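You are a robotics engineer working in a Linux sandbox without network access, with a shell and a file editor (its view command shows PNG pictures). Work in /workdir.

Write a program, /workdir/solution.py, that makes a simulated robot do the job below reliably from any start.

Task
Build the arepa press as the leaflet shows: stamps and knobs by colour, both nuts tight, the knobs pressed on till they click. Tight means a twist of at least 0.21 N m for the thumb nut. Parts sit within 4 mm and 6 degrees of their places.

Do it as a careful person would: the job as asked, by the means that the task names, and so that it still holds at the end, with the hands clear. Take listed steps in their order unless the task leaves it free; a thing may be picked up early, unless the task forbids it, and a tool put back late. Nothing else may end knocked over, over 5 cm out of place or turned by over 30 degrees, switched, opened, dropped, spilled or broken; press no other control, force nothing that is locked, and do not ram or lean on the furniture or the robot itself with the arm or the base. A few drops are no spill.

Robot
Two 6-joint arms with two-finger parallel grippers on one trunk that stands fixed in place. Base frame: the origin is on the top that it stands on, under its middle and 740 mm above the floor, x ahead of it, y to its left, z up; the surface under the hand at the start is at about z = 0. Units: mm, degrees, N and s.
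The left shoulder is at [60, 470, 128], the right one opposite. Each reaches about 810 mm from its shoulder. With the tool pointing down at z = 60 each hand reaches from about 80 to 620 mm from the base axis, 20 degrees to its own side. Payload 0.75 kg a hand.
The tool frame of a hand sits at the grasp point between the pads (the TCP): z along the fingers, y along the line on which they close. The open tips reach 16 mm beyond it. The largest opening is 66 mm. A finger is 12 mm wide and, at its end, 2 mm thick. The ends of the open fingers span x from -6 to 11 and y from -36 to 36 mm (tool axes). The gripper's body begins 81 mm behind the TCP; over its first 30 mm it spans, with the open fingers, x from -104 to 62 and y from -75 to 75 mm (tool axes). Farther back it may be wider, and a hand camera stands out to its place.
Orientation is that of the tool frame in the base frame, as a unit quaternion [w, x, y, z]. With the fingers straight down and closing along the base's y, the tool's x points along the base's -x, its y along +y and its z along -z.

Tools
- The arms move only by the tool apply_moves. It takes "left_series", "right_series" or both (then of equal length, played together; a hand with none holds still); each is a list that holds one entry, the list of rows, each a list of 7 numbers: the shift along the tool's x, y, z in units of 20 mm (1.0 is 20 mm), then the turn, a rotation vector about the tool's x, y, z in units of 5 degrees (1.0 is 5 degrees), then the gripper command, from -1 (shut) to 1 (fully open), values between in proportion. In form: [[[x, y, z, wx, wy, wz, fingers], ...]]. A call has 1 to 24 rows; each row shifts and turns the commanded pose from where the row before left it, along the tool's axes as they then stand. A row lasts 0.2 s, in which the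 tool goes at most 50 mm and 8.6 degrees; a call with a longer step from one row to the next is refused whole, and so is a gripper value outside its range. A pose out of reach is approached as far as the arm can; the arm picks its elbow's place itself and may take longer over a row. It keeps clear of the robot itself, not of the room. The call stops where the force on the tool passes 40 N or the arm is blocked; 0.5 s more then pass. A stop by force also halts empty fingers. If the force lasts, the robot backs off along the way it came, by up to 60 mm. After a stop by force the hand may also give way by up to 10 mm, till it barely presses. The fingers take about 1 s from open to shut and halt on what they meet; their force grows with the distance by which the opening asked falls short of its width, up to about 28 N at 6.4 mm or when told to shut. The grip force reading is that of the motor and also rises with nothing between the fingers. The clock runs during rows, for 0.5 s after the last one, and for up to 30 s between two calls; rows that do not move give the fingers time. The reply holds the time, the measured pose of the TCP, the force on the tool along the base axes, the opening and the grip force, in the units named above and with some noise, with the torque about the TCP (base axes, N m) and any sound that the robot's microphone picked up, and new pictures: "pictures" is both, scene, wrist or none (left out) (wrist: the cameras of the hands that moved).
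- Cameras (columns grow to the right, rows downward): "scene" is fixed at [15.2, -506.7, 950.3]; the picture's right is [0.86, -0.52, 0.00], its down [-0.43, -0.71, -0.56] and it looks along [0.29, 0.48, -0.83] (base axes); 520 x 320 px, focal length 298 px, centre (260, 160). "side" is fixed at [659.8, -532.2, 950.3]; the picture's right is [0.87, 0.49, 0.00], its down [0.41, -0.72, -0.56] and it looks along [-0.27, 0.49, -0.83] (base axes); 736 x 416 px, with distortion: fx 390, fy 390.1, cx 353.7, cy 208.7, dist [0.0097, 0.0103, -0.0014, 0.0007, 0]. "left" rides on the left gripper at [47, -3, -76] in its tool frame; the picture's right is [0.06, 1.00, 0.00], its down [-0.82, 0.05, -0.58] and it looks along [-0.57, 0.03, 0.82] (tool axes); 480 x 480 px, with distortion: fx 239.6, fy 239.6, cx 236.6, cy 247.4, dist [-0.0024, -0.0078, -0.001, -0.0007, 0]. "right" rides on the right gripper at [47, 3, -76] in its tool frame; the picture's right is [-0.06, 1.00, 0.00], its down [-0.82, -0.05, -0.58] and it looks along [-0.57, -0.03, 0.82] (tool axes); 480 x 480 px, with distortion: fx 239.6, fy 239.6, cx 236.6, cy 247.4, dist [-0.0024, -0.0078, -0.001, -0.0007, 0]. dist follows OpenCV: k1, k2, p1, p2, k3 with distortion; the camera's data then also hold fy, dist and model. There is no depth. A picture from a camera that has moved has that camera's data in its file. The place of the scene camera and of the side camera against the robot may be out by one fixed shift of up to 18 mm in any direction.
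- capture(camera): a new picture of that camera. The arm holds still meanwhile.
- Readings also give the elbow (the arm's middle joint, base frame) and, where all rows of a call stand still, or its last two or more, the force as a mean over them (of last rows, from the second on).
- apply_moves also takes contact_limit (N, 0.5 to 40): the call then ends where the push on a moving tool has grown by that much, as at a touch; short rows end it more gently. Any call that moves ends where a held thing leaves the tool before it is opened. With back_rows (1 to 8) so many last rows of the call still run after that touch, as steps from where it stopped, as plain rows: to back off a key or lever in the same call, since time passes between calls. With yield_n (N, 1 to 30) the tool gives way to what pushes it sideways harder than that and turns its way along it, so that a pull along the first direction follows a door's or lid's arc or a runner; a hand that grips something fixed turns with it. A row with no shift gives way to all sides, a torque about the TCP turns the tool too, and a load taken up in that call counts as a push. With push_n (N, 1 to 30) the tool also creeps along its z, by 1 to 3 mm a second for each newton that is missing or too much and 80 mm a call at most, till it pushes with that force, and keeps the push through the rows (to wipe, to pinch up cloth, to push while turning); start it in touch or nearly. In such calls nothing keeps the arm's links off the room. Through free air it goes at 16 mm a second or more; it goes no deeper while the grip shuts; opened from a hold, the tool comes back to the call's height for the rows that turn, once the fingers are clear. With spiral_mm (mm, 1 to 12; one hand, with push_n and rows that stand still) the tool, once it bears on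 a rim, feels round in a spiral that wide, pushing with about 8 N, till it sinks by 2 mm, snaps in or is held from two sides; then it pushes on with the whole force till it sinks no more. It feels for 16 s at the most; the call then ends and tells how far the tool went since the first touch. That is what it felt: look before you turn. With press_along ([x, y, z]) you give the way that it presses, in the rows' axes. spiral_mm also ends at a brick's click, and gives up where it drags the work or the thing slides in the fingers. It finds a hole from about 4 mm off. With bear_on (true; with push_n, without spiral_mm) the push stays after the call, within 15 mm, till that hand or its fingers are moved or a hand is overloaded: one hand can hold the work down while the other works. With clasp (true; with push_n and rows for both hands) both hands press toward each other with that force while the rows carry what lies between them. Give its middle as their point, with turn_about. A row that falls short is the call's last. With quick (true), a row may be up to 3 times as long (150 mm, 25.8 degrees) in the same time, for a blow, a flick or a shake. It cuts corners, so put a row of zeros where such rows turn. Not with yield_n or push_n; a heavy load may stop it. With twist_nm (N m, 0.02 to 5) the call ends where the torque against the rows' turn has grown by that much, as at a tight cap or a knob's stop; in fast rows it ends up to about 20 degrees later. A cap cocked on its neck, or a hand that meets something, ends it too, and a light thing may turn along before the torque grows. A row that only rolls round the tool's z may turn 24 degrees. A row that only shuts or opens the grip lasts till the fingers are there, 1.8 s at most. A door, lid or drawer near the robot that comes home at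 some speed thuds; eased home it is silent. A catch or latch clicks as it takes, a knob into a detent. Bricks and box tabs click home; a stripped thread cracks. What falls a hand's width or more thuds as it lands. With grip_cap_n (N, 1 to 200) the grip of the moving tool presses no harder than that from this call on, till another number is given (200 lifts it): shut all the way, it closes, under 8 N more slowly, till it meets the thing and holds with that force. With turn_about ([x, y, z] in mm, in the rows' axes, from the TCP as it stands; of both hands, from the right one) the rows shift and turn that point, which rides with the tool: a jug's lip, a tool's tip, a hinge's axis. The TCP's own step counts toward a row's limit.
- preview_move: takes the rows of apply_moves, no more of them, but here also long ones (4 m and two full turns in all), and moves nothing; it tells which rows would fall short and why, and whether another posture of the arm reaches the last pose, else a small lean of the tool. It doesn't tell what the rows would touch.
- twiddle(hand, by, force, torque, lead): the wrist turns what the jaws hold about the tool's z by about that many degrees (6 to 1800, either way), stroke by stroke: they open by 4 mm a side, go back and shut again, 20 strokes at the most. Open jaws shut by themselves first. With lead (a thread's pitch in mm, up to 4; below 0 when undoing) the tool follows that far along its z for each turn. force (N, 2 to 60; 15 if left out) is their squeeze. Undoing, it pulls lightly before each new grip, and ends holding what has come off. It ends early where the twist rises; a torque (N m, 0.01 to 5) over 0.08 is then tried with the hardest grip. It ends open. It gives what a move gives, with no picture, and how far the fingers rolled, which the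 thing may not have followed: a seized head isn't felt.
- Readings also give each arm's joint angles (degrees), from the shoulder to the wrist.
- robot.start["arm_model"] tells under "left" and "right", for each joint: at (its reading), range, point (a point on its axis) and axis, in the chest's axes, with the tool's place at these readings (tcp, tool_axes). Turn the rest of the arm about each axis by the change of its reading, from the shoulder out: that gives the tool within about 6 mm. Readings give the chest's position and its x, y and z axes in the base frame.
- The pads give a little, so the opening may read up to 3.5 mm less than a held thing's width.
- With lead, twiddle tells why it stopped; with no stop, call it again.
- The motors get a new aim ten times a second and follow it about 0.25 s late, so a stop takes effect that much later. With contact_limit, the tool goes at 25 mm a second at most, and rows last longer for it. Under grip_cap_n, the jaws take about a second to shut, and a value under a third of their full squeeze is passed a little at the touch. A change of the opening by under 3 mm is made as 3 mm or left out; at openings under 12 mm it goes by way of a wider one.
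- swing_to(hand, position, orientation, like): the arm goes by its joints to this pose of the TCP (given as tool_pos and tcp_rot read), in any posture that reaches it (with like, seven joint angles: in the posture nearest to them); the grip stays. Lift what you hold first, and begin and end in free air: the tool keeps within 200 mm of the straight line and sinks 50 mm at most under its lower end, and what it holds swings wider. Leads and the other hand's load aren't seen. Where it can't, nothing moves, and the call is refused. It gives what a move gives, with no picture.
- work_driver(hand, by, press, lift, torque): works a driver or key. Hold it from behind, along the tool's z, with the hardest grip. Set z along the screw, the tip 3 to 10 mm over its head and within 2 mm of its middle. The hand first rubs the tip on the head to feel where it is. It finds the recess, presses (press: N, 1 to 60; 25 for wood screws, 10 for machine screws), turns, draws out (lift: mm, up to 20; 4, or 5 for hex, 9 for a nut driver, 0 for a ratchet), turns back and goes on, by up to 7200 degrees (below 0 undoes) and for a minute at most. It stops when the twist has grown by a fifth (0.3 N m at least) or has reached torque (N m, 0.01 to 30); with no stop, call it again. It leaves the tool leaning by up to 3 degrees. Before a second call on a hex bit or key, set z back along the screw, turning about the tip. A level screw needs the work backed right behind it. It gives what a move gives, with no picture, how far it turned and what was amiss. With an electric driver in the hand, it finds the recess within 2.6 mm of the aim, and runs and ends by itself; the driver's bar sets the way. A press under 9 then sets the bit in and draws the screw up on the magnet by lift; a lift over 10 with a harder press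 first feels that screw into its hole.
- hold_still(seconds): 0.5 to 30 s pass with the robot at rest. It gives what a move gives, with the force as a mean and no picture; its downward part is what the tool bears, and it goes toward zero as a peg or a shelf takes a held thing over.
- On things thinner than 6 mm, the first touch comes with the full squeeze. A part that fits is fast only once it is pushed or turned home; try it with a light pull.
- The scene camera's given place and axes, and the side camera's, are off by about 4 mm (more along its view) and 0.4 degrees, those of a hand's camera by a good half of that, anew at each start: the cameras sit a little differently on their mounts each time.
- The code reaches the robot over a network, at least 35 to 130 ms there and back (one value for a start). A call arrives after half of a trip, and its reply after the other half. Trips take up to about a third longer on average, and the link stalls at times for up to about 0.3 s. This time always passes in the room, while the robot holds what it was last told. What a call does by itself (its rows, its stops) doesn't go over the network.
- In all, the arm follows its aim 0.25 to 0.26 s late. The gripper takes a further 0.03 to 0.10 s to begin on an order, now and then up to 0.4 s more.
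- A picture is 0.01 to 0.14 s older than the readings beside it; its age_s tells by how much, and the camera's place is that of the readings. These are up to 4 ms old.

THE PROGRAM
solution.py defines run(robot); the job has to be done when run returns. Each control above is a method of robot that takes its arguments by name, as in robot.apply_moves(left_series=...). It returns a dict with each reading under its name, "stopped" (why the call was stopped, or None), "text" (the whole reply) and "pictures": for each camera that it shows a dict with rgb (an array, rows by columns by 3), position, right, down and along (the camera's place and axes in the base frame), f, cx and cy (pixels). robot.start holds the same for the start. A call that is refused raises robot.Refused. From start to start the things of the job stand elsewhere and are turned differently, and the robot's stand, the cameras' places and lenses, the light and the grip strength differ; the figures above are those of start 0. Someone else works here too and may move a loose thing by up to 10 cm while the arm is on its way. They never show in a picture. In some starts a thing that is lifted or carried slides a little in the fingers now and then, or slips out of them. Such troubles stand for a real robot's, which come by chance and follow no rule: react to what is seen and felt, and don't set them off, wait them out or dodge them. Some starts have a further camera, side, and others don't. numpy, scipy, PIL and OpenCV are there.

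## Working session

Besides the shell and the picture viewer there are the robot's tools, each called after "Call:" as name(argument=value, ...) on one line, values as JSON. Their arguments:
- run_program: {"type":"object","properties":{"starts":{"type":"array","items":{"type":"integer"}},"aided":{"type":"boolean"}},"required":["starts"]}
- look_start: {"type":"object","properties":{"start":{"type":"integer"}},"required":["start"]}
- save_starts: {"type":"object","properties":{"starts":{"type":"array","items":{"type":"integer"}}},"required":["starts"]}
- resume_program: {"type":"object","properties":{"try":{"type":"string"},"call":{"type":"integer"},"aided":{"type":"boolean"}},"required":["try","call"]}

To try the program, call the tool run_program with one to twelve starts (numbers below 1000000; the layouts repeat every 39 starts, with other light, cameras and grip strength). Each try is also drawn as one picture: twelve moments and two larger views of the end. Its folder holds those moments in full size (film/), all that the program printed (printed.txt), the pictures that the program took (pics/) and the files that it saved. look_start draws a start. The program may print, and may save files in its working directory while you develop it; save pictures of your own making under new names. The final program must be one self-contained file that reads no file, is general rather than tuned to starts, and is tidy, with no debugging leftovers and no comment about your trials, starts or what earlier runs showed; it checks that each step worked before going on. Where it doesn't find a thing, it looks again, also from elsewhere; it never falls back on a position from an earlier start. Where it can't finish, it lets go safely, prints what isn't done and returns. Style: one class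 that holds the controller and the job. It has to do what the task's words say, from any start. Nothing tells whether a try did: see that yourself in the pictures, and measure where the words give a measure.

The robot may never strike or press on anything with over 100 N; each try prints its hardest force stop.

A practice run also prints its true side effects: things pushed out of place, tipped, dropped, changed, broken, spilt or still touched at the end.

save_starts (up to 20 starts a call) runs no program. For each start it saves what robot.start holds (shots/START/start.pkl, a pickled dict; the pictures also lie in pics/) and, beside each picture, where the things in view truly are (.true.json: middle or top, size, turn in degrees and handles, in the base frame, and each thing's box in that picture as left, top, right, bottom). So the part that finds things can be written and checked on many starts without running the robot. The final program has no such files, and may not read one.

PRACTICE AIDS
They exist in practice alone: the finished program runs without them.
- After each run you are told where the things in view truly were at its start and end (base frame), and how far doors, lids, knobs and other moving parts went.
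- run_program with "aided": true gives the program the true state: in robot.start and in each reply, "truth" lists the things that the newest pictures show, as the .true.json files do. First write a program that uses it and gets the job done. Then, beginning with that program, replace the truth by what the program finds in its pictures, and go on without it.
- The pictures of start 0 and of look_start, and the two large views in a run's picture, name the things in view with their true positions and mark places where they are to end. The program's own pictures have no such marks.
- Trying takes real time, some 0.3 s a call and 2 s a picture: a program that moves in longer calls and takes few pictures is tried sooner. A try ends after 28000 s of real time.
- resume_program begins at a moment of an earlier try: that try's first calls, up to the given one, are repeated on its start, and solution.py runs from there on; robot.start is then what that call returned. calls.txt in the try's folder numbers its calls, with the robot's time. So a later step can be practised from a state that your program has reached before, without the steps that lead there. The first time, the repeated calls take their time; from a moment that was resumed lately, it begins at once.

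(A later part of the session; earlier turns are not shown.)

```bash
cd /workdir && cat src/a_geom.py src/d_plan.py
```

```text
"""Builds the arepa press: rings, stamps, sleeves, bridge, thumb nuts and knobs, in the leaflet's order.

Both hands first survey the bench. The bed, whose shape is known, serves as the target that calibrates
each arm. Every part is then found again from close by, picked, measured in the fingers together with
the bed, fitted, and checked by eye. Lengths are in mm, angles in radians unless a name says otherwise.
"""
import itertools
from math import acos, atan2, cos, degrees, hypot, pi, radians, sin
from types import SimpleNamespace

import cv2
import numpy as np
from scipy.optimize import least_squares
from scipy.spatial import KDTree
from scipy.spatial.transform import Rotation

# ---------------------------------------------------------------- geometry

UP = np.array([0.0, 0.0, 1.0])
norm = np.linalg.norm
inv = np.linalg.inv


def rot(vector):
    return cv2.Rodrigues(np.asarray(vector, float))[0]


def rotvec(R):
    return Rotation.from_matrix(R).as_rotvec()


def rot_x(a):
    return np.array([[1, 0, 0], [0, cos(a), -sin(a)], [0, sin(a), cos(a)]])


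def rot_y(a):
    return np.array([[cos(a), 0, sin(a)], [0, 1, 0], [-sin(a), 0, cos(a)]])


def rot_z(a):
    return np.array([[cos(a), -sin(a), 0], [sin(a), cos(a), 0], [0, 0, 1]])


def pose(position=(0, 0, 0), R=None):
    T = np.eye(4)
    T[:3, 3] = position
    if R is not None:
        T[:3, :3] = R
    return T


def carry(T, points):
    return np.asarray(points, float) @ T[:3, :3].T + T[:3, 3]


def raised(T, height):
    return pose(UP * height) @ T


def nudged(T, step, pivot):
    """T shifted by step[:3] and turned by step[3:] about the pivot."""
    R = rot(step[3:])
    return pose(pivot + step[:3] - R @ pivot, R) @ T


def step_between(A, B, pivot):
    """The step for which nudged(A, step, pivot) is B."""
    D = B @ inv(A)
    return np.r_[carry(D, pivot) - pivot, rotvec(D[:3, :3])]


def tilt_deg(T):
    return degrees(acos(np.clip(T[2, 2], -1, 1)))


def heading(T):
    return atan2(T[1, 0], T[0, 0])


def levelled(T):
    """The pose on the bench's top that is nearest to T."""
    return pose(T[:3, 3] * (1, 1, 0), rot_z(heading(T)))


def pointing_down(yaw_deg, lean_deg=0.0):
    """Tool axes with the fingers down, leaning toward the yaw direction, and the camera behind them."""
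    return rot_z(radians(yaw_deg)) @ rot_y(radians(-lean_deg)) @ np.diag([-1.0, 1.0, -1.0])


# ---------------------------------------------------------------- arms

JOINTS = [0, 1, 3, 4, 5, 6]
FLANGE = np.array([[0.0, 0, 1], [0, 1, 0], [-1, 0, 0]])
# Expected size of an arm's errors: joint offsets, base shift, tool shift, tool turn, sag of three joints.
ERROR_SIZE = np.r_[np.radians([2.5] * 6), [6.0] * 3, [3.0] * 3, np.radians([0.6] * 2), np.radians([0.5] * 3)]


def make_arm(model, chest):
    """Links and joint conventions of an arm, with angles that are zero when it points straight ahead."""
    points = np.array(model["point"])[JOINTS] + chest
    tcp = np.array(model["tcp"]) + chest
    links = norm(np.diff([points[1], points[2], points[4], tcp], axis=0), axis=1)
    arm = SimpleNamespace(shoulder=points[1], links=links, error=np.zeros(len(ERROR_SIZE)))
    angles = inverse(arm, pose(tcp, np.array(model["tool_axes"]).T))
    arm.sign = np.sign((chain(arm, angles)[2] * np.array(model["axis"])[JOINTS]).sum(1))
    arm.zero = np.radians(np.array(model["at"])[JOINTS]) - arm.sign * angles
    limits = (np.radians(np.array(model["range"])[JOINTS]) - arm.zero[:, None]) * arm.sign[:, None]
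    arm.low, arm.high = limits.min(1), limits.max(1)
    return arm


def chain(arm, a):
    """The tool's pose at the joint angles a, and a point and the direction of each joint's axis."""
    base = rot_z(a[0])
    upper, fore = base @ rot_y(a[1]), base @ rot_y(a[1] + a[2])
    hand = fore @ rot_x(a[3]) @ rot_y(a[4])
    elbow = arm.shoulder + upper[:, 0] * arm.links[0]
    wrist = elbow + fore[:, 0] * arm.links[1]
    tool = pose(wrist + hand[:, 0] * arm.links[2], hand @ rot_x(a[5]) @ FLANGE)
    points = np.array([arm.shoulder, arm.shoulder, elbow, wrist, wrist, wrist])
    return tool, points, np.array([UP, base[:, 1], base[:, 1], fore[:, 0], hand[:, 1], hand[:, 0]])


def forward(arm, a):
    return chain(arm, a)[0]


def jacobian(arm, a):
    tool, points, axes = chain(arm, a)
    return np.vstack([np.cross(axes, tool[:3, 3] - points).T, axes.T])


def inverse(arm, T):
    """Joint angles (elbow up) for a tool pose, or None beyond the arm's reach."""
    upper, fore, hand = arm.links
    wrist = T[:3, 3] - T[:3, 2] * hand - arm.shoulder
    bend = (wrist @ wrist - upper ** 2 - fore ** 2) / (2 * upper * fore)
    if abs(bend) >= 1:
        return None
    azimuth, bend = atan2(wrist[1], wrist[0]), acos(bend)
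    lift = -atan2(wrist[2], hypot(wrist[0], wrist[1])) - atan2(fore * sin(bend), upper + fore * cos(bend))
    M = (rot_z(azimuth) @ rot_y(lift + bend)).T @ T[:3, :3] @ FLANGE.T
    pitch = acos(min(1.0, max(-1.0, M[0, 0])))
    return np.array([azimuth, lift, bend, atan2(M[1, 0], -M[2, 0]), pitch, atan2(M[0, 1], M[0, 2])])


def joint_error(error, a):
    """What the true joint angles have over their readings: offsets, and sag under the links' weight."""
    upper, fore = cos(a[1]), cos(a[1] + a[2])
    return error[:6] + np.array([0, error[14] * (upper + fore), error[15] * fore, 0, error[16] * cos(a[1] + a[2] + a[4]), 0])


def tool_error(error):
    return pose(error[9:12], rot([error[12], error[13], 0]))


def true_pose(arm, a, error=None):
    """Where the tool truly is when the joints read a."""
    error = arm.error if error is None else error
    return pose(error[6:9]) @ forward(arm, a + joint_error(error, a)) @ tool_error(error)


def readings_for(arm, T):
    """The joint readings at which the tool truly is at T, or None."""
    a = inverse(arm, pose(-arm.error[6:9]) @ T @ inv(tool_error(arm.error)))
    return None if a is None else a - joint_error(arm.error, a - joint_error(arm.error, a))


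def read_pose(reply, hand):
    w, x, y, z = reply[hand + "_tcp_rot"]
    return pose(reply[hand + "_tool_pos"], Rotation.from_quat([x, y, z, w]).as_matrix())


def read_joints(arm, reply, hand):
    """The joint readings, refined by the finer reading of the tool's position."""
    a = (np.radians(np.array(reply[hand + "_joint angles"])[JOINTS]) - arm.zero) * arm.sign
    tool, weight = forward(arm, a), np.array([1 / 0.12] * 3 + [1 / 0.0012] * 3)
    miss = step_between(tool, read_pose(reply, hand), tool[:3, 3])
    system = np.vstack([jacobian(arm, a) * weight[:, None], np.eye(6) / 0.001])
    return a + np.linalg.lstsq(system, np.r_[miss * weight, np.zeros(6)], rcond=None)[0]


# ---------------------------------------------------------------- room to move

PINCH = np.array([2.5, 0.0, 8.0])  # the middle of the pads, in the tool frame
ROLL_PINCH = np.array([-1.0, 0.0, 8.0])  # where the last joint's axis passes between them
TRAVEL_Z = 178.0  # hands and loads travel above this height
# The trunk and the shoulders, as far as a hand has to keep off them: x, y, radius and top.
ROBOT_COLUMNS = [(-20.0, 0.0, 62.0, 2000.0), (60.0, 470.0, 119.0, 190.0), (60.0, -470.0, 119.0, 190.0)]
# Angles (degrees) between the fingers and a part's axis: to fit it, to fetch it from afar, and to turn it over.
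LEANS, FAR_LEANS, TURNING_LEANS = (0, 8, 15, 22, 29, 35), (45, 55), range(-175, 181, 5)

# Per kind of part: the point of it (height) and of the tool that meet in a grip, its width there, how wide the
# fingers open for it, the heights over the bench at which its foot meets its place and comes to rest,
# and from where (y and z on the bed, from the entry) the place is viewed.
HANDLING = {kind: SimpleNamespace(**dict(zip(("grip_z", "pinch", "width", "opening", "entry", "seat", "hover"), row))) for kind, *row in (
    ("ring", 20.0, PINCH, 56.0, 66.0, PLATE_Z, 15.0, (0, 22)),
    ("stamp", 84.0, PINCH, 10.0, 36.0, 43.0, 15.0, (0, 20)),
    ("sleeve", 42.0, PINCH, 24.0, 44.0, 104.0, PLATE_Z, (0, 22)),
    ("bridge", 11.0, PINCH, 34.0, 52.0, 127.0, 76.0, (25, 20)),
    ("nut", 13.0, ROLL_PINCH, 31.0, 48.0, 104.0, 88.0, (0, 18)),
    ("knob", 20.0, PINCH, 38.0, 54.0, 127.0, 115.0, (0, 36)))}


def box_skin(x0, x1, y0, y1, z0, z1, spacing=13.0):
    """Points on the faces of a box."""
    axes = [np.unique(np.linspace(a, b, 2 + int((b - a) / spacing))) for a, b in ((x0, x1), (y0, y1), (z0, z1))]
    points = np.array(list(itertools.product(*axes)))
    return points[((points == points.min(0)) | (points == points.max(0))).any(1)]


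HAND_BODY = np.vstack([box_skin(-30, 30, -75, 75, -120, -81), box_skin(30, 62, -24, 24, -98, -75),
                       box_skin(-104, -30, -48, 48, -130, -92, 16)] + [circle((0, 0, z), 45, 12)[0] for z in (-160, -190, -220)])
FINGER = np.vstack([box_skin(x0, x1, 0, thickness, z, z, 9) for z, x0, x1, thickness in (
    (17, -3, 8, 2), (5, -7, 10, 7), (-8, -12, 13, 13), (-20, -17, 16, 19), (-32, -21, 20, 27), (-44, -25, 25, 36),
    (-56, -28, 28, 42), (-68, -28, 28, 42))])


def hand_points(opening):
    finger = FINGER + (0, opening / 2, 0)
    return np.vstack([finger, finger * (1, -1, 1), HAND_BODY])


def part_points(kind):
    return box_skin(-180, 180, -17, 17, 0, 12, 20) if kind == "bridge" else np.vstack(BODIES[kind])[::4]


def in_work_area(bed, points):
    """Which of these points lie on the bench round the bed, and clear of the robot's feet."""
    clear = [np.hypot(points[..., 0] - x, points[..., 1] - y) > min(radius + 10, 90) for x, y, radius, _ in ROBOT_COLUMNS]
    return (points[..., 0] > -90) & (abs(points[..., 1] - bed[1, 3]) < 600) & np.all(clear, axis=0)


def make_room(bed, leaflet, parts, floor=0.0):
    """What stands higher than the floor, as upright cylinders (x, y, radius, top) and boxes (frame, half size, top)."""
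    cylinders, boxes = list(ROBOT_COLUMNS), []
    if bed is not None:
        cylinders += [(*carry(bed, (x, 0, 0))[:2], 4.0, 104.0) for x in POST_X]
        boxes.append((inv(bed @ pose((0, -2, 0))), (182, 54), PLATE_Z))
    for part in parts:
        if part.kind == "bridge":
            level = pose(part.pose[:3, 3], rot_z(heading(part.pose)))
            boxes.append((inv(level), (180, 18), carry(part.pose, BODIES["bridge"][0])[:, 2].max()))
        else:
            for points in (carry(part.pose, body) for body in BODIES[part.kind]):
                middle = points[:, :2].mean(0)
                cylinders.append((*middle, norm(points[:, :2] - middle, axis=1).max(), points[:, 2].max()))
    return SimpleNamespace(cylinders=np.array([c for c in cylinders if c[3] > floor + 2]), boxes=[b for b in boxes if b[2] > floor + 2],
                           leaflet=None if leaflet is None else inv(leaflet))


def clearance(room, points):
    """Each point's distance from the nearest thing in the room."""
    x, y, radius, top = room.cylinders.T
    aside = np.hypot(points[:, :1] - x, points[:, 1:2] - y) - radius
    gaps = [np.hypot(np.maximum(aside, 0), np.maximum(points[:, 2:] - top, 0)).min(1)]
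    for frame, half, top in room.boxes:
        aside = np.maximum(abs(carry(frame, points)[:, :2]) - half, 0)
        gaps.append(np.hypot(norm(aside, axis=1), np.maximum(points[:, 2] - top, 0)))
    return np.min(gaps + [leaflet_clearance(room, points)], axis=0)


def leaflet_clearance(room, points):
    if room.leaflet is None:
        return np.full(len(points), np.inf)
    x, y, z = carry(room.leaflet, points).T
    off_face = np.maximum(z * cos(LEAFLET_SLOPE) - y * sin(LEAFLET_SLOPE), z - LEAFLET_HEIGHT)
    return np.hypot(np.maximum(off_face, 0), np.maximum(abs(x) - LEAFLET_HALF_WIDTH, 0))


def reach_cost(arm, a):
    """Zero for an easy posture, growing toward full stretch, infinite beyond what the arm does well."""
    if a is None or a[2] < radians(17) or abs(a[3]) > radians(100) or a[4] < radians(12):
        return np.inf
    if (a < arm.low + 0.07).any() or (a > arm.high - 0.07).any():
        return np.inf
    return (max(0.0, 50 - degrees(a[2])) / 12) ** 2


def higher(arm, a):
    """The posture some 18 mm above a: straight up, or by the shoulder where the arm would stretch or the wrist bend too far."""
    tool = forward(arm, a)
    straight = inverse(arm, raised(tool, 18))
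    if straight is not None and straight[2] > radians(38) and straight[4] < arm.high[4] - radians(8):
        return straight
    return a - np.eye(6)[1] * 18 / norm(tool[:2, 3] - arm.shoulder[:2])


def climb(arm, a, points, room=None):
    """Postures from a upward, till the points (tool frame) are at travelling height and clear of the room's leaflet."""
    path = [a]
    while len(path) < 16:
        world = carry(true_pose(arm, path[-1]), points)
        if world[:, 2].min() >= TRAVEL_Z and (room is None or leaflet_clearance(room, world).min() > 20):
            break
        path.append(higher(arm, path[-1]))
    return path


def straight(arm, start, end, spacing=10.0):
    """Postures along a straight line between two tool poses, without the first; those out of reach are left out."""
    step = step_between(start, end, start[:3, 3])
    count = max(1, int(np.ceil(norm(step[:3]) / spacing)))
    path = [readings_for(arm, nudged(start, step * i / count, start[:3, 3])) for i in range(1, count + 1)]
    return [a for a in path if a is not None and a[2] > radians(9)]


def azimuth_deg(arm, point):
    return degrees(atan2(point[1] - arm.shoulder[1], point[0] - arm.shoulder[0]))


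def grip_pose(kind, part_pose, yaw_deg, lean_deg):
    """The tool's pose when it holds the part; the yaw counts from the part's own x axis."""
    R, manner = pointing_down(yaw_deg, lean_deg), HANDLING[kind]
    height = min(manner.grip_z, 64.0) if abs(lean_deg) > max(LEANS) else manner.grip_z
    tool = part_pose @ pose(UP * height - R @ manner.pinch, R)
    return raised(tool, max(0.0, 1.0 - carry(tool, FINGER * (1, 0, 1))[:, 2].min()))


def pinched(kind, seen):
    """A part's pose in the tool frame once the pads have squared it up, from its pose there before they closed."""
    R = rot_y(-atan2(seen[0, 2], -seen[2, 2])) @ np.diag([-1.0, 1.0, -1.0])
    grip = UP * HANDLING[kind].grip_z
    return pose(carry(seen, grip) * (1, 0, 1) - R @ grip, R)


def backed_off(tool, distance=62.0):
    return tool @ pose((0, 0, -distance))


def best_grip(arm, room, kind, part_pose, lean_deg, rise, failed):
    """The cheapest way to come at a part, or its place, with this lean: (cost, yaw) or None.

    The tool must be able to rise straight by rise. Grips like the failed ones (tool poses) cost more."""
    ahead = azimuth_deg(arm, part_pose[:3, 3]) - degrees(heading(part_pose))
    across_only = kind == "bridge" or 20 < tilt_deg(part_pose) < 160
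    options = []
    for yaw in (0.0, 180.0) if across_only else ahead + np.arange(-180, 180, 15):
        tool = grip_pose(kind, part_pose, yaw, lean_deg)
        slant = degrees(acos(np.clip(-tool[2, 2], -1, 1)))
        a = readings_for(arm, tool) if slant < 57 else None
        if reach_cost(arm, a) < np.inf:
            stops = [a] + [readings_for(arm, T) for T in (raised(tool, rise / 2), raised(tool, rise), backed_off(tool, 30), backed_off(tool))]
            cost = max(reach_cost(arm, stop) for stop in stops) + (degrees(a[5]) / 70) ** 2 + (slant / 22) ** 2
            cost += 5 * sum(norm((T - tool)[:3, 3]) < 20 and norm((T - tool)[:3, :3]) < 0.6 for T in failed)
            options.append((cost, yaw, stops))
    best, points, fingers = (np.inf, None), hand_points(HANDLING[kind].opening), 2 * len(FINGER)
    for cost, yaw, stops in sorted(options, key=lambda option: option[0]):
        if cost >= best[0]:
            break
        stops += climb(arm, stops[2], points)[2::2] + climb(arm, stops[4], points)[2::2]
        hands = [carry(true_pose(arm, a), points) for a in stops]
        gaps = np.min([clearance(room, hand) for hand in hands], axis=0)
        body_gap = min(gaps[fingers:].min(), hands[0][fingers:, 2].min())
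        cost += np.inf if body_gap < 4 else (max(0.0, 20 - min(body_gap, gaps[:fingers].min() + 4)) / 5) ** 2 + 10 * (gaps < 3).sum()
        if cost < best[0]:
            best = (cost, yaw)
    return None if best[1] is None else best


def cheapest(plans):
    return min(filter(None, plans), key=lambda plan: plan.cost, default=None)


def viewpoint(arm, target, turn_deg=0.0, height=205.0, least_lean=0):
    """A posture, with the fingers at this height, from which the camera sees the target well; or None."""
    yaw = azimuth_deg(arm, target) + turn_deg
    for lean in range(least_lean, 46, 5):
        R, gaze = pointing_down(yaw, lean), pointing_down(yaw, lean + 9)[:, 2]
        camera = R @ (47, 0, -76)
        a = readings_for(arm, pose(target + gaze * (height + camera[2] - target[2]) / gaze[2] - camera, R))
        if reach_cost(arm, a) < 2:
            return a
    return None


def screwing_pose(arm, nut_foot, roll):
    """The tool on a nut with its last joint at this angle, and as upright as the arm's reach allows."""
    grip = nut_foot + UP * HANDLING["nut"].grip_z
    for lean in range(0, 46):
        R = pointing_down(azimuth_deg(arm, nut_foot), lean)
        a = readings_for(arm, pose(grip - R @ ROLL_PINCH, R))
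        if a is not None and a[2] > radians(24):
            R = R @ rot_z(roll - a[5])
            break
    return pose(grip - R @ ROLL_PINCH, R)
```

```bash
cd /workdir && cat src/b_view.py; sed -n 232,243p src/f_job.py
```

```text
# ---------------------------------------------------------------- pictures

COLOURS = ("yellow", "red", "green", "blue")


def make_view(picture, tool_read):
    """A hand camera's picture with its lens, its given mount on the tool and its feature maps."""
    u, _, vt = np.linalg.svd(np.array([picture["right"], picture["down"], picture["along"]]).T)
    rgb = cv2.GaussianBlur(picture["rgb"].astype(np.float32), (0, 0), 0.7)
    rgb *= 160 / max(float(np.percentile(rgb[:190:4, ::4, 1], 65)), 20.0)
    return SimpleNamespace(
        rgb=rgb, maps={}, mount=inv(tool_read) @ pose(picture["position"], u @ vt),
        focal=np.array([picture["f"], picture.get("fy", picture["f"])]),
        centre=np.array([picture["cx"], picture["cy"]]), dist=np.array(picture.get("dist", np.zeros(5)), float),
        free=np.ones(rgb.shape[:2], np.uint8))


def altered(view, **changes):
    return SimpleNamespace(**{**vars(view), "free": view.free.copy(), **changes})


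def feature(view, name):
    """A map that is high on things of the named look; a clear edge in it is a step of about 0.3."""
    if name not in view.maps:
        r, g, b = cv2.split(view.rgb)
        top = np.maximum(np.maximum(r, g), b) + 15
        view.maps[name] = {
            "yellow": lambda: (np.minimum(r * 0.8, g) - b - np.maximum(0, 0.6 * r - g)) / top,
            "red": lambda: (r - np.maximum(1.6 * g - 0.6 * b, b)) / top,
            "green": lambda: (g - np.maximum(r, b)) / top * 1.3,
            "blue": lambda: (b - np.maximum(r, g * 0.9)) / top,
            "steel": lambda: (b - r) / top * 2,
            "hollow": lambda: -np.log(b + 25),
            "dark": lambda: -top / 160,
        }[name]()
    return view.maps[name]


def distort(view, x, y):
    k1, k2, p1, p2, k3 = view.dist
    r2 = np.minimum(x * x + y * y, 3.0)
    gain = 1 + r2 * (k1 + r2 * (k2 + r2 * k3))
    return np.stack([x * gain + 2 * p1 * x * y + p2 * (r2 + 2 * x * x),
                     y * gain + p1 * (r2 + 2 * y * y) + 2 * p2 * x * y], -1)


def project(view, points):
    X = (np.asarray(points, float) - view.camera[:3, 3]) @ view.camera[:3, :3]
    depth = np.maximum(X[..., 2], 2.0)
    return distort(view, X[..., 0] / depth, X[..., 1] / depth) * view.focal + view.centre


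def pixel_ray(view, pixel):
    seen = (np.asarray(pixel, float) - view.centre) / view.focal
    ray = view.camera[:3, :3] @ np.r_[2 * seen - distort(view, *seen), 1.0]
    return ray / norm(ray)


def lift_pixel(view, pixel, height):
    """The point at this height that a pixel shows; None if the pixel looks too level or upward."""
    ray = pixel_ray(view, pixel)
    return None if ray[2] > -0.25 else view.camera[:3, 3] + ray * (height - view.camera[2, 3]) / ray[2]


def sample(image, uv, interpolation=cv2.INTER_LINEAR, border=cv2.BORDER_REPLICATE):
    uv = np.asarray(uv, np.float32)
    grid = uv.reshape(-1, uv.shape[-2] if uv.ndim > 2 else 1, 2)
    values = cv2.remap(image, grid, None, interpolation, borderMode=border)
    return values.reshape(uv.shape[:-1] + image.shape[2:])


def level_grid(x0, x1, y0, y1, z, cell):
    x, y = np.meshgrid(np.arange(x0, x1, cell), np.arange(y0, y1, cell), indexing="ij")
    return np.stack([x, y, np.full_like(x, z)], -1).astype(float)


def visible(mask, uv):
    return sample(mask, uv, cv2.INTER_NEAREST, cv2.BORDER_CONSTANT) > 0


def cover(mask, view, points, margin=3):
    """Clears the mask where a convex body with these corners stands in the picture."""
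    hull = cv2.convexHull(np.clip(project(view, points), -3000, 3000).round().astype(np.int32))
    cv2.fillConvexPoly(mask, hull, 0)
    if margin:
        cv2.polylines(mask, [hull], True, 0, 2 * margin)


# ---------------------------------------------------------------- fitting shapes to edges

def circle(centre, radius, count=24):
    """Points and directions of a level circle, with its inside on the left."""
    a = np.arange(count) * 2 * pi / count
    return (np.stack([np.cos(a), np.sin(a), 0 * a], 1) * radius + centre,
            np.stack([-np.sin(a), np.cos(a), 0 * a], 1))


def segment(start, end, spacing):
    start, end = np.array(start, float), np.array(end, float)
    count = max(2, int(norm(end - start) / spacing))
    along = (np.arange(count)[:, None] + 0.5) / count
    return start + (end - start) * along, np.tile((end - start) / norm(end - start), (count, 1))


def rectangle(x0, x1, y0, y1, z, spacing):
    corners = [(x0, y0, z), (x1, y0, z), (x1, y1, z), (x0, y1, z)]
    sides = [segment(corners[i], corners[(i + 1) % 4], spacing) for i in range(4)]
    return np.vstack([side[0] for side in sides]), np.vstack([side[1] for side in sides])


def silhouette(view, T, corners, spacing=3.0):
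    """Points and directions along the outline of a convex body, as this view sees it at the pose T."""
    uv = project(view, carry(T, corners)).astype(np.float32)
    order = cv2.convexHull(uv, clockwise=True, returnPoints=False).ravel()
    order = np.r_[order, order[0]]
    run = np.r_[0, np.cumsum(norm(np.diff(uv[order], axis=0), axis=1))]
    at = np.linspace(0, run[-1], int(np.clip(run[-1] / spacing, 24, 90)), endpoint=False)
    points = np.stack([np.interp(at, run, corners[order, k]) for k in range(3)], 1)
    directions = np.roll(points, -1, 0) - np.roll(points, 1, 0)
    return points, directions / np.maximum(norm(directions, axis=1), 1e-6)[:, None]


def edge_response(view, look, uv, normal, offsets):
    """How strongly an edge of this look shows at each offset (px) along each point's outward normal."""
    image = view.rgb if look == "any" else feature(view, look)
    side = np.stack([-normal[:, 1], normal[:, 0]], 1)[:, None]

    def profile(shift):
        at = uv[:, None] + normal[:, None] * (offsets + shift)[:, None]
        return sum(sample(image, at + k * side) for k in (-1, 0, 1)) / 3

    blur_shift = -0.7 if look == "hollow" else 0.0
    step = profile(blur_shift - 0.8) - profile(blur_shift + 0.8)
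    return norm(step, axis=-1) / 200 if look == "any" else step


def edges_in_view(view, T, edges):
    """Of a list of (look, points, directions), the points that can be seen, with their pixels and normals."""
    for look, points, directions in edges:
        world = carry(T, points)
        uv = project(view, world)
        along = project(view, world + directions @ T[:3, :3].T * 0.2) - uv
        normal = np.stack([-along[:, 1], along[:, 0]], 1) / np.maximum(norm(along, axis=1), 1e-6)[:, None]
        seen = visible(view.free, uv)
        if seen.any():
            yield look, points[seen], uv[seen], normal[seen]


def match_edges(view, T, edges, reach):
    """For each model point in view: the point, the nearest clear edge within reach px, its normal and strength."""
    offsets = np.arange(-reach - 0.5, reach + 0.51, 0.5)
    found = []
    for look, points, uv, normal in edges_in_view(view, T, edges):
        response = edge_response(view, look, uv, normal, offsets)
        inner = response[:, 1:-1]
        peaks = np.where((inner >= response[:, :-2]) & (inner >= response[:, 2:]) & (inner > 0), inner, 0)
        best = (np.sqrt(peaks) * (1 - 0.5 * (offsets[1:-1] / reach) ** 2)).argmax(1)
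        rows = np.arange(len(best))
        before, peak, after = (response[rows, best + k] for k in range(3))
        fine = np.clip(0.5 * (before - after) / np.minimum(before - 2 * peak + after, -1e-9), -1, 1)
        found.append((points, uv + normal * (offsets[best + 1] + 0.5 * fine)[:, None], normal, peaks[rows, best]))
    return [np.concatenate(column) for column in zip(*found)]


def edge_slopes(view, world, normal, pivot):
    """How far (px) each point moves along its normal for a unit of each component of a step."""
    across = (project(view, world + np.vstack([np.zeros(3), np.eye(3) * 0.05])[:, None]) * normal).sum(-1)
    slope = (across[1:] - across[0]).T / 0.05
    return np.column_stack([slope, np.cross(world - pivot, slope)])


def scan_pose(views, guess, model, ways, pivot):
    """Tries steps along the given ways, as (component, reach, count), in all combinations; returns the pose with the most edges."""
    shares = np.array(list(itertools.product(*[np.linspace(-1, 1, count) for _, _, count in ways])))
    units = np.array([np.eye(6)[k] * (reach if k < 3 else radians(reach)) for k, reach, _ in ways])
    offsets = np.arange(-40, 40.1, 0.5)
    for scale in (1.0, 0.3):
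        steps, score = shares * scale @ units, np.zeros(len(shares))
        for view in views:
            for look, points, uv, normal in edges_in_view(view, guess, model(view, guess)):
                response = np.maximum(edge_response(view, look, uv, normal, offsets), 1e-4).astype(np.float32)
                response = np.tanh(response / 0.06) * (response / cv2.dilate(response, np.ones((1, 7)))) ** 2
                moved = steps @ edge_slopes(view, carry(guess, points), normal, pivot).T
                index = np.clip((moved + 40.25) * 2, 0, len(offsets) - 1).astype(int)
                score += response[np.arange(len(uv)), index].sum(1) - 0.06 * len(uv) * scale * norm(shares, axis=1)
        guess = nudged(guess, steps[score.argmax()], pivot)
    return guess


def fit_pose(views, guess, model, spread, reaches, pivot=None, start=None):
    """Moves a model from its guessed pose till its edges lie on those of the pictures.

    model(view, T) gives the edges; spread is the guess's uncertainty (shift, and turn about the pivot).
    The result holds the pose, how many points were in view, the share of them that found their edge,
    and the information that the pictures gave about the step."""
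    pivot = guess[:3, 3] if pivot is None else pivot
    step = np.zeros(6) if start is None else step_between(guess, start, pivot)
    for reach in reaches:
        T = nudged(guess, step, pivot)
        matched = [(view, match_edges(view, T, model(view, T), reach)) for view in views]
        matched = [(view, matches) for view, matches in matched if matches]
        if sum(len(matches[0]) for _, matches in matched) < 10:
            return SimpleNamespace(pose=guess, count=0, support=0.0, information=np.zeros((6, 6)))
        strength = np.concatenate([matches[3] for _, matches in matched])
        trust = np.clip(strength / 0.05 - 0.5, 0, 1) / (0.5 + 0.15 * reach) ** 2
        for _ in range(3):
            T, rows = nudged(guess, step, pivot), []
            for view, (points, edge, normal, _) in matched:
                world = carry(T, points)
                rows.append(np.column_stack([edge_slopes(view, world, normal, pivot + step[:3]),
                                             ((project(view, world) - edge) * normal).sum(1)]))
            J, miss = np.vstack(rows)[:, :6], np.vstack(rows)[:, 6]
            weight = trust / (1 + (miss / (0.5 * reach)) ** 2) ** 2
            information = J.T @ (J * weight[:, None])
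            step = step - np.linalg.solve(information + np.diag(spread ** -2.0), J.T @ (weight * miss) + step / spread ** 2)
    hits = (abs(miss) < 1.2) & (strength > 0.04)
    return SimpleNamespace(pose=nudged(guess, step, pivot), count=len(hits), support=hits.mean(), information=information)


def spread_of(shift, turn_deg):
    return np.r_[np.broadcast_to(shift, 3), np.radians(np.broadcast_to(turn_deg, 3))].astype(float)

    def let_go(self, hand, opening, distance=62.0):
        """Takes the pressure off, opens the fingers and draws them back."""
        self.drive(hand, [self.joints(hand)])
        self.held = None
        self.set_fingers(hand, opening)
        self.glide(hand, backed_off(self.tool(hand), distance))

    def set_down(self, part, plan):
        hand, arm = plan.hand, self.arms[plan.hand]

        def tool_at(height):
            return raised(plan.where, height) @ pose(R=rot_z(radians(plan.leave_yaw))) @ inv(part.in_hand)
```

```bash
cd /workdir && cat src/c_shapes.py
```

```text
# ---------------------------------------------------------------- shapes

PLATE_Z = 21.0
POCKET_X = (-108.0, -36.0, 36.0, 108.0)
POST_X = (-162.0, 162.0)
LABEL_Y = -42.05

BED_EDGES = (
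    [(colour, *rectangle(x - 29.75, x + 29.75, LABEL_Y - 8.4, LABEL_Y + 8.4, PLATE_Z, 5)) for colour, x in zip(COLOURS, POCKET_X)]
    + [("any", *circle((x, 0, PLATE_Z), 29.0)) for x in POCKET_X]
    + [("any", *rectangle(-180, 180, -54, 50, PLATE_Z, 7))])


BRIDGE_SIZE = (360.0, 34.0, 12.0)
BRIDGE_HOLES = POST_X[:1] + POCKET_X + POST_X[1:]
BRIDGE_TOP = rectangle(-180, 180, -17, 17, 12, 6)
BRIDGE_EDGES = [("any", *BRIDGE_TOP)] + [("any", *circle((x, 0, 12), 6.0, 12)) for x in BRIDGE_HOLES]

LABEL_ROW = np.array([(x, LABEL_Y, PLATE_Z) for x in POCKET_X])
# The leaflet stands on a slope; its frame lies on the bench, in the middle of its foot. It shows four coloured discs.
LEAFLET_ROW = np.array([(x, 26.5, 46.0) for x in (47.0, 83.0, 119.0, 155.0)])
LEAFLET_HALF_WIDTH, LEAFLET_HEIGHT, LEAFLET_SLOPE = 212.0, 270.0, radians(60)
LEAFLET_EDGES = [(look, points @ rot_x(LEAFLET_SLOPE).T, directions @ rot_x(LEAFLET_SLOPE).T) for look, points, directions in
                 [(colour, *circle((x, 53, 0), 11, 16)) for colour, x in zip(COLOURS, LEAFLET_ROW[:, 0])]
                 + [("any", *rectangle(-210, 211, 7, 309, 0, 25))]]

# The round parts, each as convex pieces given by (radius, height) steps. A part's frame is in the middle of its foot.
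PROFILES = {
    "ring": [[(28, 0), (28, 28)]],
    "stamp": [[(24, 0), (24, 13), (23, 14)], [(10, 14), (10, 44)], [(5, 44), (5, 112)]],
    "sleeve": [[(12, 0), (12, 55)]],
    "nut": [[(14.3, 4), (15.3, 5.5), (15.3, 16), (14.3, 17.5)], [(9, 0), (9, 4)]],
    "knob": [[(16, 0), (16, 12)], [(15, 12), (19, 16), (19, 23), (13, 30)]],
}
BODIES = {kind: [np.vstack([circle((0, 0, z), r, 32)[0] for r, z in piece]) for piece in pieces] for kind, pieces in PROFILES.items()}
# The tilts (degrees) at which a part that has fallen over comes to rest; the first is on its side.
FALLEN_TILTS = {"ring": (90,), "stamp": (101,), "sleeve": (90,), "nut": (90, 180), "knob": (76, 180)}
SUNK_STAMP = [np.vstack([circle((0, 0, z), 24.5, 32)[0] for z in (27.9, 28)])]
BODIES["bridge"] = [np.array(list(itertools.product((-180.0, 180.0), (-17.0, 17.0), (0.0, 12.0))))]
RING_MOUTH = circle((0, 0, 27.5), 25.6, 64)
NUT_INSERT = circle((0, 0, 18), 5.6, 24)
# What shows only from below, as (look, points, directions): the nut's brass boss and the knob's hole.
UNDERSIDES = {kind: (look, points, -directions) for kind, look, (points, directions) in (
    ("nut", "yellow", circle((0, 0, 0), 9.7, 30)), ("knob", "dark", circle((0, 0, 0), 4.5, 24)))}


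def resting(kind, spot, yaw, tilt):
    """The pose of a part that rests over a spot at this tilt (degrees), with its top toward the yaw direction."""
    R = rot_z(yaw) @ rot_y(radians(tilt))
    body = np.vstack(BODIES[kind]) @ R.T
    return pose(spot - (*(body.min(0) + body.max(0))[:2] / 2, body[:, 2].min()), R)


def ring_edges(view, T, sunk=False):
    """Both edges of a ring's rim, and what can be seen of its foot from inside and, unless it is sunk, from outside."""
    eye = carry(inv(T), view.camera[:3, 3])
    edges = [("any", *circle((0, 0, 27.4), radius, 44)) for radius in (25.7, 27.6)]
    points, directions = circle((0, 0, 0), 25.7, 64)
    seen = norm((points + (eye - points) * 28 / eye[2])[:, :2], axis=1) < 23.7
    edges.append(("any", points[seen], directions[seen]))
    points, directions = circle((0, 0, 0), 27.9, 64)
    seen = ((eye - points) * points).sum(1) > 110
    edges.append(("any", points[seen & (not sunk)], directions[seen & (not sunk)]))
    return [edge for edge in edges if len(edge[1])]


def ring_rims(view, T):
    """The rims of a ring that lies any way up, where they stand out: the near one, and the far one where it faces the eye."""
    eye, edges = carry(inv(T), view.camera[:3, 3]), []
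    for z in (0, 28):
        points, directions = circle((0, 0, z), 27.7, 64)
        facing = ((eye - points) * points)[:, :2].sum(1) > 7 * norm(eye)
        seen = (facing | ((eye[2] - z) * (z - 14) > 4 * norm(eye))) & (carry(T, points)[:, 2] > 20)
        edges.append(("any", points[seen], directions[seen]))
    return [edge for edge in edges if len(edge[1])]


def look_of(kind, colour):
    return colour or ("steel" if kind == "ring" else "dark")


def part_model(kind, colour, state="loose"):
    """The function that gives a part's edges in a view, when it is loose, fallen, held or fitted."""
    if (kind, state) == ("ring", "fallen"):
        return ring_rims
    if kind == "ring":
        return lambda view, T: [("hollow", *RING_MOUTH)] if state == "loose" else ring_edges(view, T, state == "fitted")
    if kind == "bridge":
        return lambda *_: BRIDGE_EDGES
    pieces = SUNK_STAMP if (kind, state) == ("stamp", "fitted") else BODIES[kind][:2]
    looks = ("dark", "yellow") if kind == "nut" else [look_of(kind, colour)] * 2

    def outline(view, T):
        eye = carry(inv(T), view.camera[:3, 3])
        edges = [("yellow", *NUT_INSERT)] if kind == "nut" and state != "loose" and eye[2] > 0.5 * norm(eye) else []
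        if kind in UNDERSIDES and eye[2] < -0.4 * norm(eye):
            edges.append(UNDERSIDES[kind])
        for look, piece in zip(looks, pieces):
            points, directions = silhouette(view, T, piece)
            keep = np.ones(len(points), bool)
            for other in pieces:
                if other is not piece:
                    keep &= ~inside_outline(project(view, carry(T, other)), project(view, carry(T, points)))
            edges.append((look, points[keep], directions[keep]))
        return [edge for edge in edges if len(edge[1])]

    return outline


def inside_outline(corners, uv):
    hull = cv2.convexHull(corners.astype(np.float32), clockwise=False)[:, 0]
    sides, to_point = np.roll(hull, -1, 0) - hull, uv[:, None] - hull
    return (sides[:, 0] * to_point[..., 1] - sides[:, 1] * to_point[..., 0] > -0.7 * norm(sides, axis=1)).all(1)


def finger_outline(opening, side):
    """Corners of one finger's outline in the tool frame: outer back, tip (three corners), inner back."""
    corners = np.array([(12.1, 13.1, -7.9), (7.4, 1.6, 17.1), (7.4, 0, 17.1), (-2.5, 0, 17), (-17.1, 4, -23)])
    return (corners + (0, opening / 2, 0)) * (1, side, 1)


def finger_edges(opening):
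    edges = []
    for side in (1, -1):
        corners = finger_outline(opening, side)
        for i in (0, 2, 3):
            points, directions = segment(corners[i], corners[i + 1], norm(corners[i] - corners[i + 1]) / 14.5)
            edges.append(("dark", points[2:-2], directions[2:-2] * side))
    return edges


def hide_fingers(view, tool, opening):
    for side in (1, -1):
        root = (np.array([(19.6, 31.5, -48), (-36, 9, -75), (-42, 120, -75), (14, 120, -27), (14, 25, -27)])
                + (0, opening / 2, 0)) * (1, side, 1)
        cover(view.free, view, carry(tool, np.vstack([finger_outline(opening, side), root[:3]])))
        cover(view.free, view, carry(tool, root))


# ---------------------------------------------------------------- finding things

def look_mask(view, look):
    image = feature(view, look)
    mask = (image > (np.median(image[:190:4, ::4]) + 0.09 if look == "steel" else -0.48 if look == "dark" else 0.2)).astype(np.uint8)
    return cv2.morphologyEx(mask, cv2.MORPH_CLOSE, np.ones((3, 3))) & view.free


def blobs(view, look, least):
    """Centre (px) and area of each patch with this look that lies clear of the fingers."""
    _, _, stats, centres = cv2.connectedComponentsWithStats(look_mask(view, look))
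    return [(centre, area) for centre, area in zip(centres[1:], stats[1:, cv2.CC_STAT_AREA]) if area > least]


def colour_rows(view, marks):
    """Poses of a thing that bears a yellow, red, green and blue mark in a row, with the marks seen and their pixels."""
    spots = []
    for index, colour in enumerate(COLOURS):
        points = [lift_pixel(view, centre, marks[0, 2]) for centre, _ in blobs(view, colour, 30)]
        spots.append([(index, point) for point in points if point is not None][:12])
    rows = []
    for row in itertools.chain(itertools.product(*spots), itertools.product(*spots[:3]), itertools.product(*spots[1:])):
        seen, points = marks[[index for index, _ in row]], np.array([point for _, point in row])
        x = seen[:, 0] - seen[:, 0].mean()
        along = x @ points / (x @ x)
        cost = norm(points - points.mean(0) - np.outer(x, along), axis=1).max() / np.ptp(x) * 3 + abs(norm(along) - 1)
        if cost < 0.6 and along[1] < -0.7 * norm(along):
            R = rot_z(atan2(along[1], along[0]))
            rows.append(SimpleNamespace(cost=cost - 0.1 * len(row), pose=pose(points.mean(0) - R @ seen.mean(0), R),
                                        marks=seen, pixels=project(view, points)))
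    return sorted(rows, key=lambda row: row.cost)


def find_bed(view):
    """Looks for the bed by its labels, without trust in the camera's pose. Returns its pose in this view, or None."""
    pivot, spread = view.camera[:3, 3], spread_of(10, 3)
    for row in colour_rows(view, LABEL_ROW)[:3]:
        def misses(step):
            seen = project(view, carry(nudged(row.pose, step * spread, pivot), row.marks))
            return np.r_[(seen - row.pixels).ravel() / 2, step]

        guess = nudged(row.pose, least_squares(misses, np.zeros(6), loss="soft_l1").x * spread, pivot)
        bed = fit_bed(view, guess, spread, 8)
        if bed is not None:
            return bed
    return None


def fit_bed(view, guess, spread, reach, least=50):
    """The bed as this view has it, or None. What that tells about the arm is kept with the view."""
    pivot = view.camera[:3, 3]
    rough = fit_pose([view], guess, lambda *_: BED_EDGES[:4], spread, (reach, reach, 0.6 * reach), pivot)
    fit = fit_pose([view], guess, lambda *_: BED_EDGES, spread, (0.7 * reach, 3, 2, 1.5), pivot, rough.pose)
    view.bed_fit = fit
    if fit.count * fit.support < least or fit.support < 0.7:
        return None
    doubt = inv(fit.information / 4 + np.diag(spread_of(100, 30) ** -2.0)) + np.diag(spread_of(0.6, 0.15) ** 2)
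    view.fix = SimpleNamespace(hand=view.hand, joints=view.joints, mount=view.mount, root=np.linalg.cholesky(inv(doubt)).T,
                               camera_in_bed=inv(fit.pose) @ view.camera)
    return fit.pose


def find_moved_bed(view, last):
    """The bed in a view whose camera is trusted, some way from where it last was; or None."""
    slid = scan_pose([view], last, lambda *_: BED_EDGES[:4], [(0, 16, 17), (1, 16, 17), (5, 6, 13)], view.tool[:3, 3])
    for guess in [slid] + [row.pose for row in colour_rows(view, LABEL_ROW)[:3]]:
        bed = fit_bed(view, guess, spread_of((6, 6, 2), (0.4, 0.4, 2)), 8)
        if bed is not None:
            return bed
    return None


def find_leaflet(views, bed):
    """The leaflet's pose from its row of coloured discs, or None."""
    rows = [row for view in views for row in colour_rows(view, LEAFLET_ROW)[:3] if carry(inv(bed), row.pose[:3, 3])[1] > 70]
    fits = []
    for row in sorted(rows, key=lambda row: row.cost)[:8]:
        discs = carry(row.pose, LEAFLET_ROW.mean(0))
        near = [view for view in views if norm(view.camera[:3, 3] - discs) < 480]
        fits.append(fit_pose(near, row.pose, lambda *_: LEAFLET_EDGES, spread_of((15, 15, 0.1), (0.01, 0.01, 4)), (10, 8, 5, 3), discs))
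    best = max(fits, key=lambda fit: fit.support, default=None)
    return best.pose if best and best.support > 0.35 else None


def ring_spots(view):
    """Places on the bench where this view shows a dark hollow as wide as a ring."""
    x, y = view.camera[:2, 3]
    grid = level_grid(x - 400, x + 400, y - 400, y + 400, 27.5, 2.0)
    uv = project(view, grid)
    hollow, seen = sample(feature(view, "hollow"), uv), visible(view.free, uv)
    slopes = np.gradient(hollow)
    size = np.hypot(*slopes) + 0.04
    offsets = np.mgrid[-15:16, -15:16] * 2.0
    radius = np.hypot(*offsets) + 1e-6
    band = np.exp(-((radius - 25.0) / 1.5) ** 2)
    score = sum(cv2.filter2D(slope / size * seen, -1, -offset / radius * band / band.sum()) for slope, offset in zip(slopes, offsets))
    return [grid[i, j] * (1, 1, 0) for i, j in np.argwhere((score > 0.22) & (score == cv2.dilate(score, np.ones((15, 15)))))]


def blob_spots(view, kind, colour):
    """Places on the bench where this view shows a patch of the part's colour and about its size."""
    body, spots = BODIES[kind][0] if kind == "stamp" else np.vstack(BODIES[kind]), []
    for centre, area in blobs(view, look_of(kind, colour), 40):
        point = lift_pixel(view, centre, np.ptp(body[:, 2]) / 2 + 2 * (kind == "stamp"))
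        if point is not None and norm(point - view.camera[:3, 3]) < 520:
            outline = cv2.convexHull(project(view, body + point * (1, 1, 0)).astype(np.float32))
            if 0.4 < area / cv2.contourArea(outline) < 1.9:
                spots.append(point * (1, 1, 0))
    return spots


def sight_part(view, kind, colour, spot, spread=(6, 6, 1.0), reach_mm=5.0):
    """Fits a round part that stands upright near the spot. The result's quality is near 1 for a true find."""
    model = part_model(kind, colour)
    reach = float(np.clip(reach_mm * view.focal[0] / norm(spot - view.camera[:3, 3]), 3, 12))
    fit = fit_pose([view], pose(spot), model, spread_of(spread, 0.2), (reach, 0.6 * reach, 2.5, 2))
    fit.share = fit.count / sum(len(edge[1]) for edge in model(view, fit.pose))
    fit.quality = fit.support * min(1.0, 0.3 + fit.share)
    return fit


def find_round_parts(views, kind, colour, allowed):
    """All upright parts of one kind on the bench, best first, as (score, position). allowed(spot) screens places."""
    groups = []
    for view in views:
        for spot in ring_spots(view) if kind == "ring" else blob_spots(view, kind, colour):
            if not allowed(spot):
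                continue
            fit = sight_part(view, kind, colour, spot)
            if fit.quality > 0.6:
                group = next((group for group in groups if norm(group[0][1] - fit.pose[:3, 3]) < 16), None)
                if group is None:
                    groups.append(group := [])
                group.append((fit.quality ** 4 * min(fit.count, 60) / 60, fit.pose[:3, 3] * (1, 1, 0)))
    found = [(max(score for score, _ in group) + 0.1 * sum(score for score, _ in group),
              np.average([spot for _, spot in group], axis=0, weights=[score ** 3 for score, _ in group])) for group in groups]
    return sorted(found, key=lambda item: -item[0])


def patches(view, kind, colour):
    """Centres (px) of the patches that have about the size of this part, whichever way it lies, with their places on the bench."""
    extent = np.ptp(np.vstack(BODIES[kind][:2]), axis=0)
    found = []
    for centre, area in blobs(view, look_of(kind, colour), 40):
        point = lift_pixel(view, centre, 42.0 if kind == "ring" else 18.0)
        if point is not None and norm(point - view.camera[:3, 3]) < 480:
            depth = (point - view.camera[:3, 3]) @ view.camera[:3, 2]
            size = area * (depth / view.focal[0]) ** 2 * depth / norm(point - view.camera[:3, 3])
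            if 0.28 < size / (extent[0] * extent.max()) < 1.4:
                found.append((centre, point))
    return found


def stray_spots(views, kind, colour):
    """Places where several of the views show a patch like this part; those seen most often come first."""
    points = np.array([point for view in views for _, point in patches(view, kind, colour)]).reshape(-1, 3)
    spots = []
    while len(points):
        near = norm(points[:, None] - points, axis=2) < 22
        group = near[near.sum(1).argmax()]
        spots.append(points[group].mean(0))
        points = points[~group]
    return spots


def crossing(views, pixels, near):
    """The point at which the rays through one pixel of each view meet; in doubt, the one nearest to a guess."""
    system = np.diag([1e-3, 1e-3, 0.01])
    aim = system @ near
    for view, pixel in zip(views, pixels):
        ray = pixel_ray(view, pixel)
        across = np.eye(3) - np.outer(ray, ray)
        system, aim = system + across, aim + across @ view.camera[:3, 3]
    return np.linalg.solve(system, aim)


def painted(view, T, pieces):
    """The mask of a body's convex pieces in a view, and its centre (px)."""
    mask = np.ones_like(view.free)
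    for piece in pieces:
        cover(mask, view, carry(T, piece), 0)
    mask = (1 - mask) & view.free
    moments = cv2.moments(mask)
    return mask, np.array([moments["m10"], moments["m01"]]) / max(moments["m00"], 1)


def fit_stray(views, kind, colour, spot):
    """Fits a part that lies any way up near a spot, in close views from several sides. None if they don't show it."""
    showing, centres = [], []
    for view in views:
        centre, point = min(patches(view, kind, colour), key=lambda patch: norm(patch[1] - spot), default=(None, None))
        if centre is not None and norm(point - spot) < 35:
            showing, centres = showing + [view], centres + [centre]
    if len(showing) < 2:
        return None
    middle, masks = crossing(showing, centres, spot), [look_mask(view, look_of(kind, colour)) for view in showing]
    pieces, guesses = BODIES[kind][:1 if kind == "nut" else 2], []
    for tilt in (0, 180, 40, 76, 101, 140):
        for yaw in range(0, 360, 15 if tilt % 180 else 360):
            R = rot_z(radians(yaw)) @ rot_y(radians(tilt))
            T = pose(middle - R @ UP * 15, R)
            T = pose(middle - crossing(showing, [painted(view, T, pieces)[1] for view in showing], spot)) @ T
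            paints = [painted(view, T, pieces)[0] for view in showing]
            guesses.append((sum(2 * cv2.countNonZero(paint & mask) - cv2.countNonZero(paint) for paint, mask in zip(paints, masks)), T))
    model, fits = part_model(kind, colour, "fallen"), []
    for _, guess in guesses[:2] + sorted(guesses[2:], key=lambda guess: -guess[0])[:8]:
        fit = fit_pose(showing, guess, model, spread_of(5, 12), (7, 5, 3, 2), middle)
        singly = [fit_pose([view], fit.pose, model, spread_of(1.0, 0.1), (2.5, 2), middle) for view in showing]
        fit.support = sum(one.count * one.support for one in singly) / max(1, sum(one.count for one in singly))
        fits.append(fit)
    best = max(fits, key=lambda fit: fit.count * (fit.support - 0.45))
    best.pose = settled(kind, best.pose)
    return best if best.support > 0.55 else None


def settled(kind, T):
    """A seen pose with its y axis level; if it is near one in which the part rests on the bench, that one."""
    if kind in ("ring", "sleeve") and T[2, 2] < 0:
        T = T @ pose(UP * PROFILES[kind][0][-1][1], rot_x(pi))
    yaw, tilt, body = atan2(T[1, 2], T[0, 2]), tilt_deg(T), carry(T, np.vstack(BODIES[kind]))
    rest = min((0,) + FALLEN_TILTS[kind], key=lambda rest: abs(rest - tilt))
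    if body[:, 2].min() < 6 and abs(rest - tilt) < (35 if kind == "nut" else 16):
        return resting(kind, (body.min(0) + body.max(0)) * (0.5, 0.5, 0), yaw, rest)
    return pose(T[:3, 3], rot_z(yaw) @ rot_y(radians(tilt)))


def find_bridge(views, allowed):
    """The bridge, as the longest band of steel on the bench, fitted in all views; None if there is none."""
    cell = 3.0
    grid = level_grid(-60, 720, -510, 510, 18.0, cell)
    total, weight = np.zeros(grid.shape[:2]), np.full(grid.shape[:2], 1e-3)
    for view in views:
        uv, steel = project(view, grid), feature(view, "steel")
        near = visible(view.free, uv) * np.clip(2 - norm(grid - view.camera[:3, 3], axis=-1) / 300, 0, 1)
        total += near * np.clip(sample(steel, uv) - np.median(steel[:190:4, ::4]), -0.1, 0.3)
        weight += near
    evidence = (total / weight * allowed(grid)).astype(np.float32)
    x, y = np.mgrid[-66:67, -66:67] * cell
    best = (0.0, None)
    for yaw in np.radians(np.arange(-180, 0, 2)):
        along, across = abs(x * cos(yaw) + y * sin(yaw)), abs(y * cos(yaw) - x * sin(yaw))
        bar, around = (along < 180) & (across < 16), (along < 195) & (across < 33)
        score = cv2.filter2D(evidence, -1, (bar / bar.sum() - (around & ~bar) / (around & ~bar).sum()).astype(np.float32),
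                             borderType=cv2.BORDER_CONSTANT)
        if score.max() > best[0]:
            best = (score.max(), pose(grid.reshape(-1, 3)[score.argmax()] - 12 * UP, rot_z(yaw)))
    if best[0] < 0.06:
        return None
    fits = [fit_bridge(views, raised(best[1], height) @ pose(R=rot_x(radians(roll))), spread_of(6, 3))
            for height, roll in ((-6, 0), (6, 0), (0, 22), (0, -22))]
    fit = max(fits, key=lambda fit: fit.support - 0.005 * tilt_deg(fit.pose))
    return fit if fit.support > 0.45 else None


def fit_bridge(views, guess, spread):
    """Fits the bridge: first its sides, then its place along them by the dark holes, then all together."""
    views = [view for view in views if norm(view.camera[:3, 3] - guess[:3, 3]) < 480]
    rough = fit_pose(views, guess, lambda *_: [("steel", *BRIDGE_TOP)], spread, (8, 6, 4)).pose
    slides = np.arange(-60.0, 61.0)
    probes = np.array([[[(x + slide + aside, 0, 12) for aside in (-11, -3, 3, 11)] for x in BRIDGE_HOLES] for slide in slides])
    score = -1e-3 * abs(slides)
    for view in views:
        uv = project(view, carry(rough, probes))
        contrast = sample(feature(view, "hollow"), uv) @ (-0.5, 0.5, 0.5, -0.5)
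        score += (np.clip(contrast, -0.2, 1.0) * visible(view.free, uv).all(-1)).sum(1)
    slide = pose((slides[score.argmax()], 0, 0))
    return fit_pose(views, guess @ slide, lambda *_: BRIDGE_EDGES, spread, (3, 2, 2), start=rough @ slide)


def find_clutter(views):
    """Points of the middle of the bench at which all views see something other than its bare top."""
    grid = level_grid(30, 680, -480, 480, 6.0, 6.0).reshape(-1, 3)
    bare = np.zeros(len(grid), bool)
    for view in views:
        shade = feature(view, "hollow")
        sharp = cv2.dilate(np.hypot(*np.gradient(cv2.GaussianBlur(shade, (0, 0), 0.8))), np.ones((9, 9)))
        uv = project(view, grid)
        bare |= visible(view.free, uv) & (norm(grid - view.camera[:3, 3], axis=1) < 430) & (sample(sharp, uv) < 0.025)
    return grid[~bare]


def calibrate(arms, fixes):
    """Sets the errors of both arms so that all their sights of the bed agree; returns the bed's pose."""
    count = len(ERROR_SIZE)

    def unpack(x):
        errors = {hand: x[3 + i * count:3 + (i + 1) * count] * ERROR_SIZE for i, hand in enumerate(arms)}
        return pose((x[0], x[1], 0), rot_z(x[2] / 200)), errors

    def misses(x, trust):
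        bed, errors = unpack(x)
        out = [x[3:]]
        for fix, weight in zip(fixes, trust):
            camera = true_pose(arms[fix.hand], fix.joints, errors[fix.hand]) @ fix.mount
            out.append(weight * fix.root @ step_between(bed @ fix.camera_in_bed, camera, camera[:3, 3]))
        return np.concatenate(out)

    middle = np.median([true_pose(arms[fix.hand], fix.joints) @ fix.mount @ inv(fix.camera_in_bed) for fix in fixes], axis=0)
    x = np.r_[middle[:2, 3], heading(middle) * 200, np.concatenate([arm.error / ERROR_SIZE for arm in arms.values()])]
    trust = np.ones(len(fixes))
    for _ in range(3):
        x = least_squares(misses, x, args=(trust,), max_nfev=4).x
        left = misses(x, np.ones(len(fixes)))[2 * count:].reshape(-1, 6)
        trust = 1 / (1 + (left ** 2).sum(1) / 25)
    bed, errors = unpack(x)
    for hand, arm in arms.items():
        arm.error = errors[hand]
    arm.misses = left
    return bed


KIT = ([("bridge", None, 1)] + [(kind, colour, 1) for kind in ("stamp", "knob") for colour in COLOURS]
       + [("ring", None, 4), ("sleeve", None, 2), ("nut", None, 2)])
LEAST_SCORE = {"ring": 0.6, "stamp": 0.25, "knob": 0.25, "sleeve": 0.25, "nut": 0.3}


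def has_fallen(part):
    return part.kind != "bridge" and tilt_deg(part.pose) > 20


def new_part(kind, colour, where):
    """A part on the map. Its aim is the x of the place on the bed that it is meant for, and its slot the same once it is there."""
    return SimpleNamespace(kind=kind, colour=colour, pose=where, slot=None, aim=None, hand=None, in_hand=None)
```

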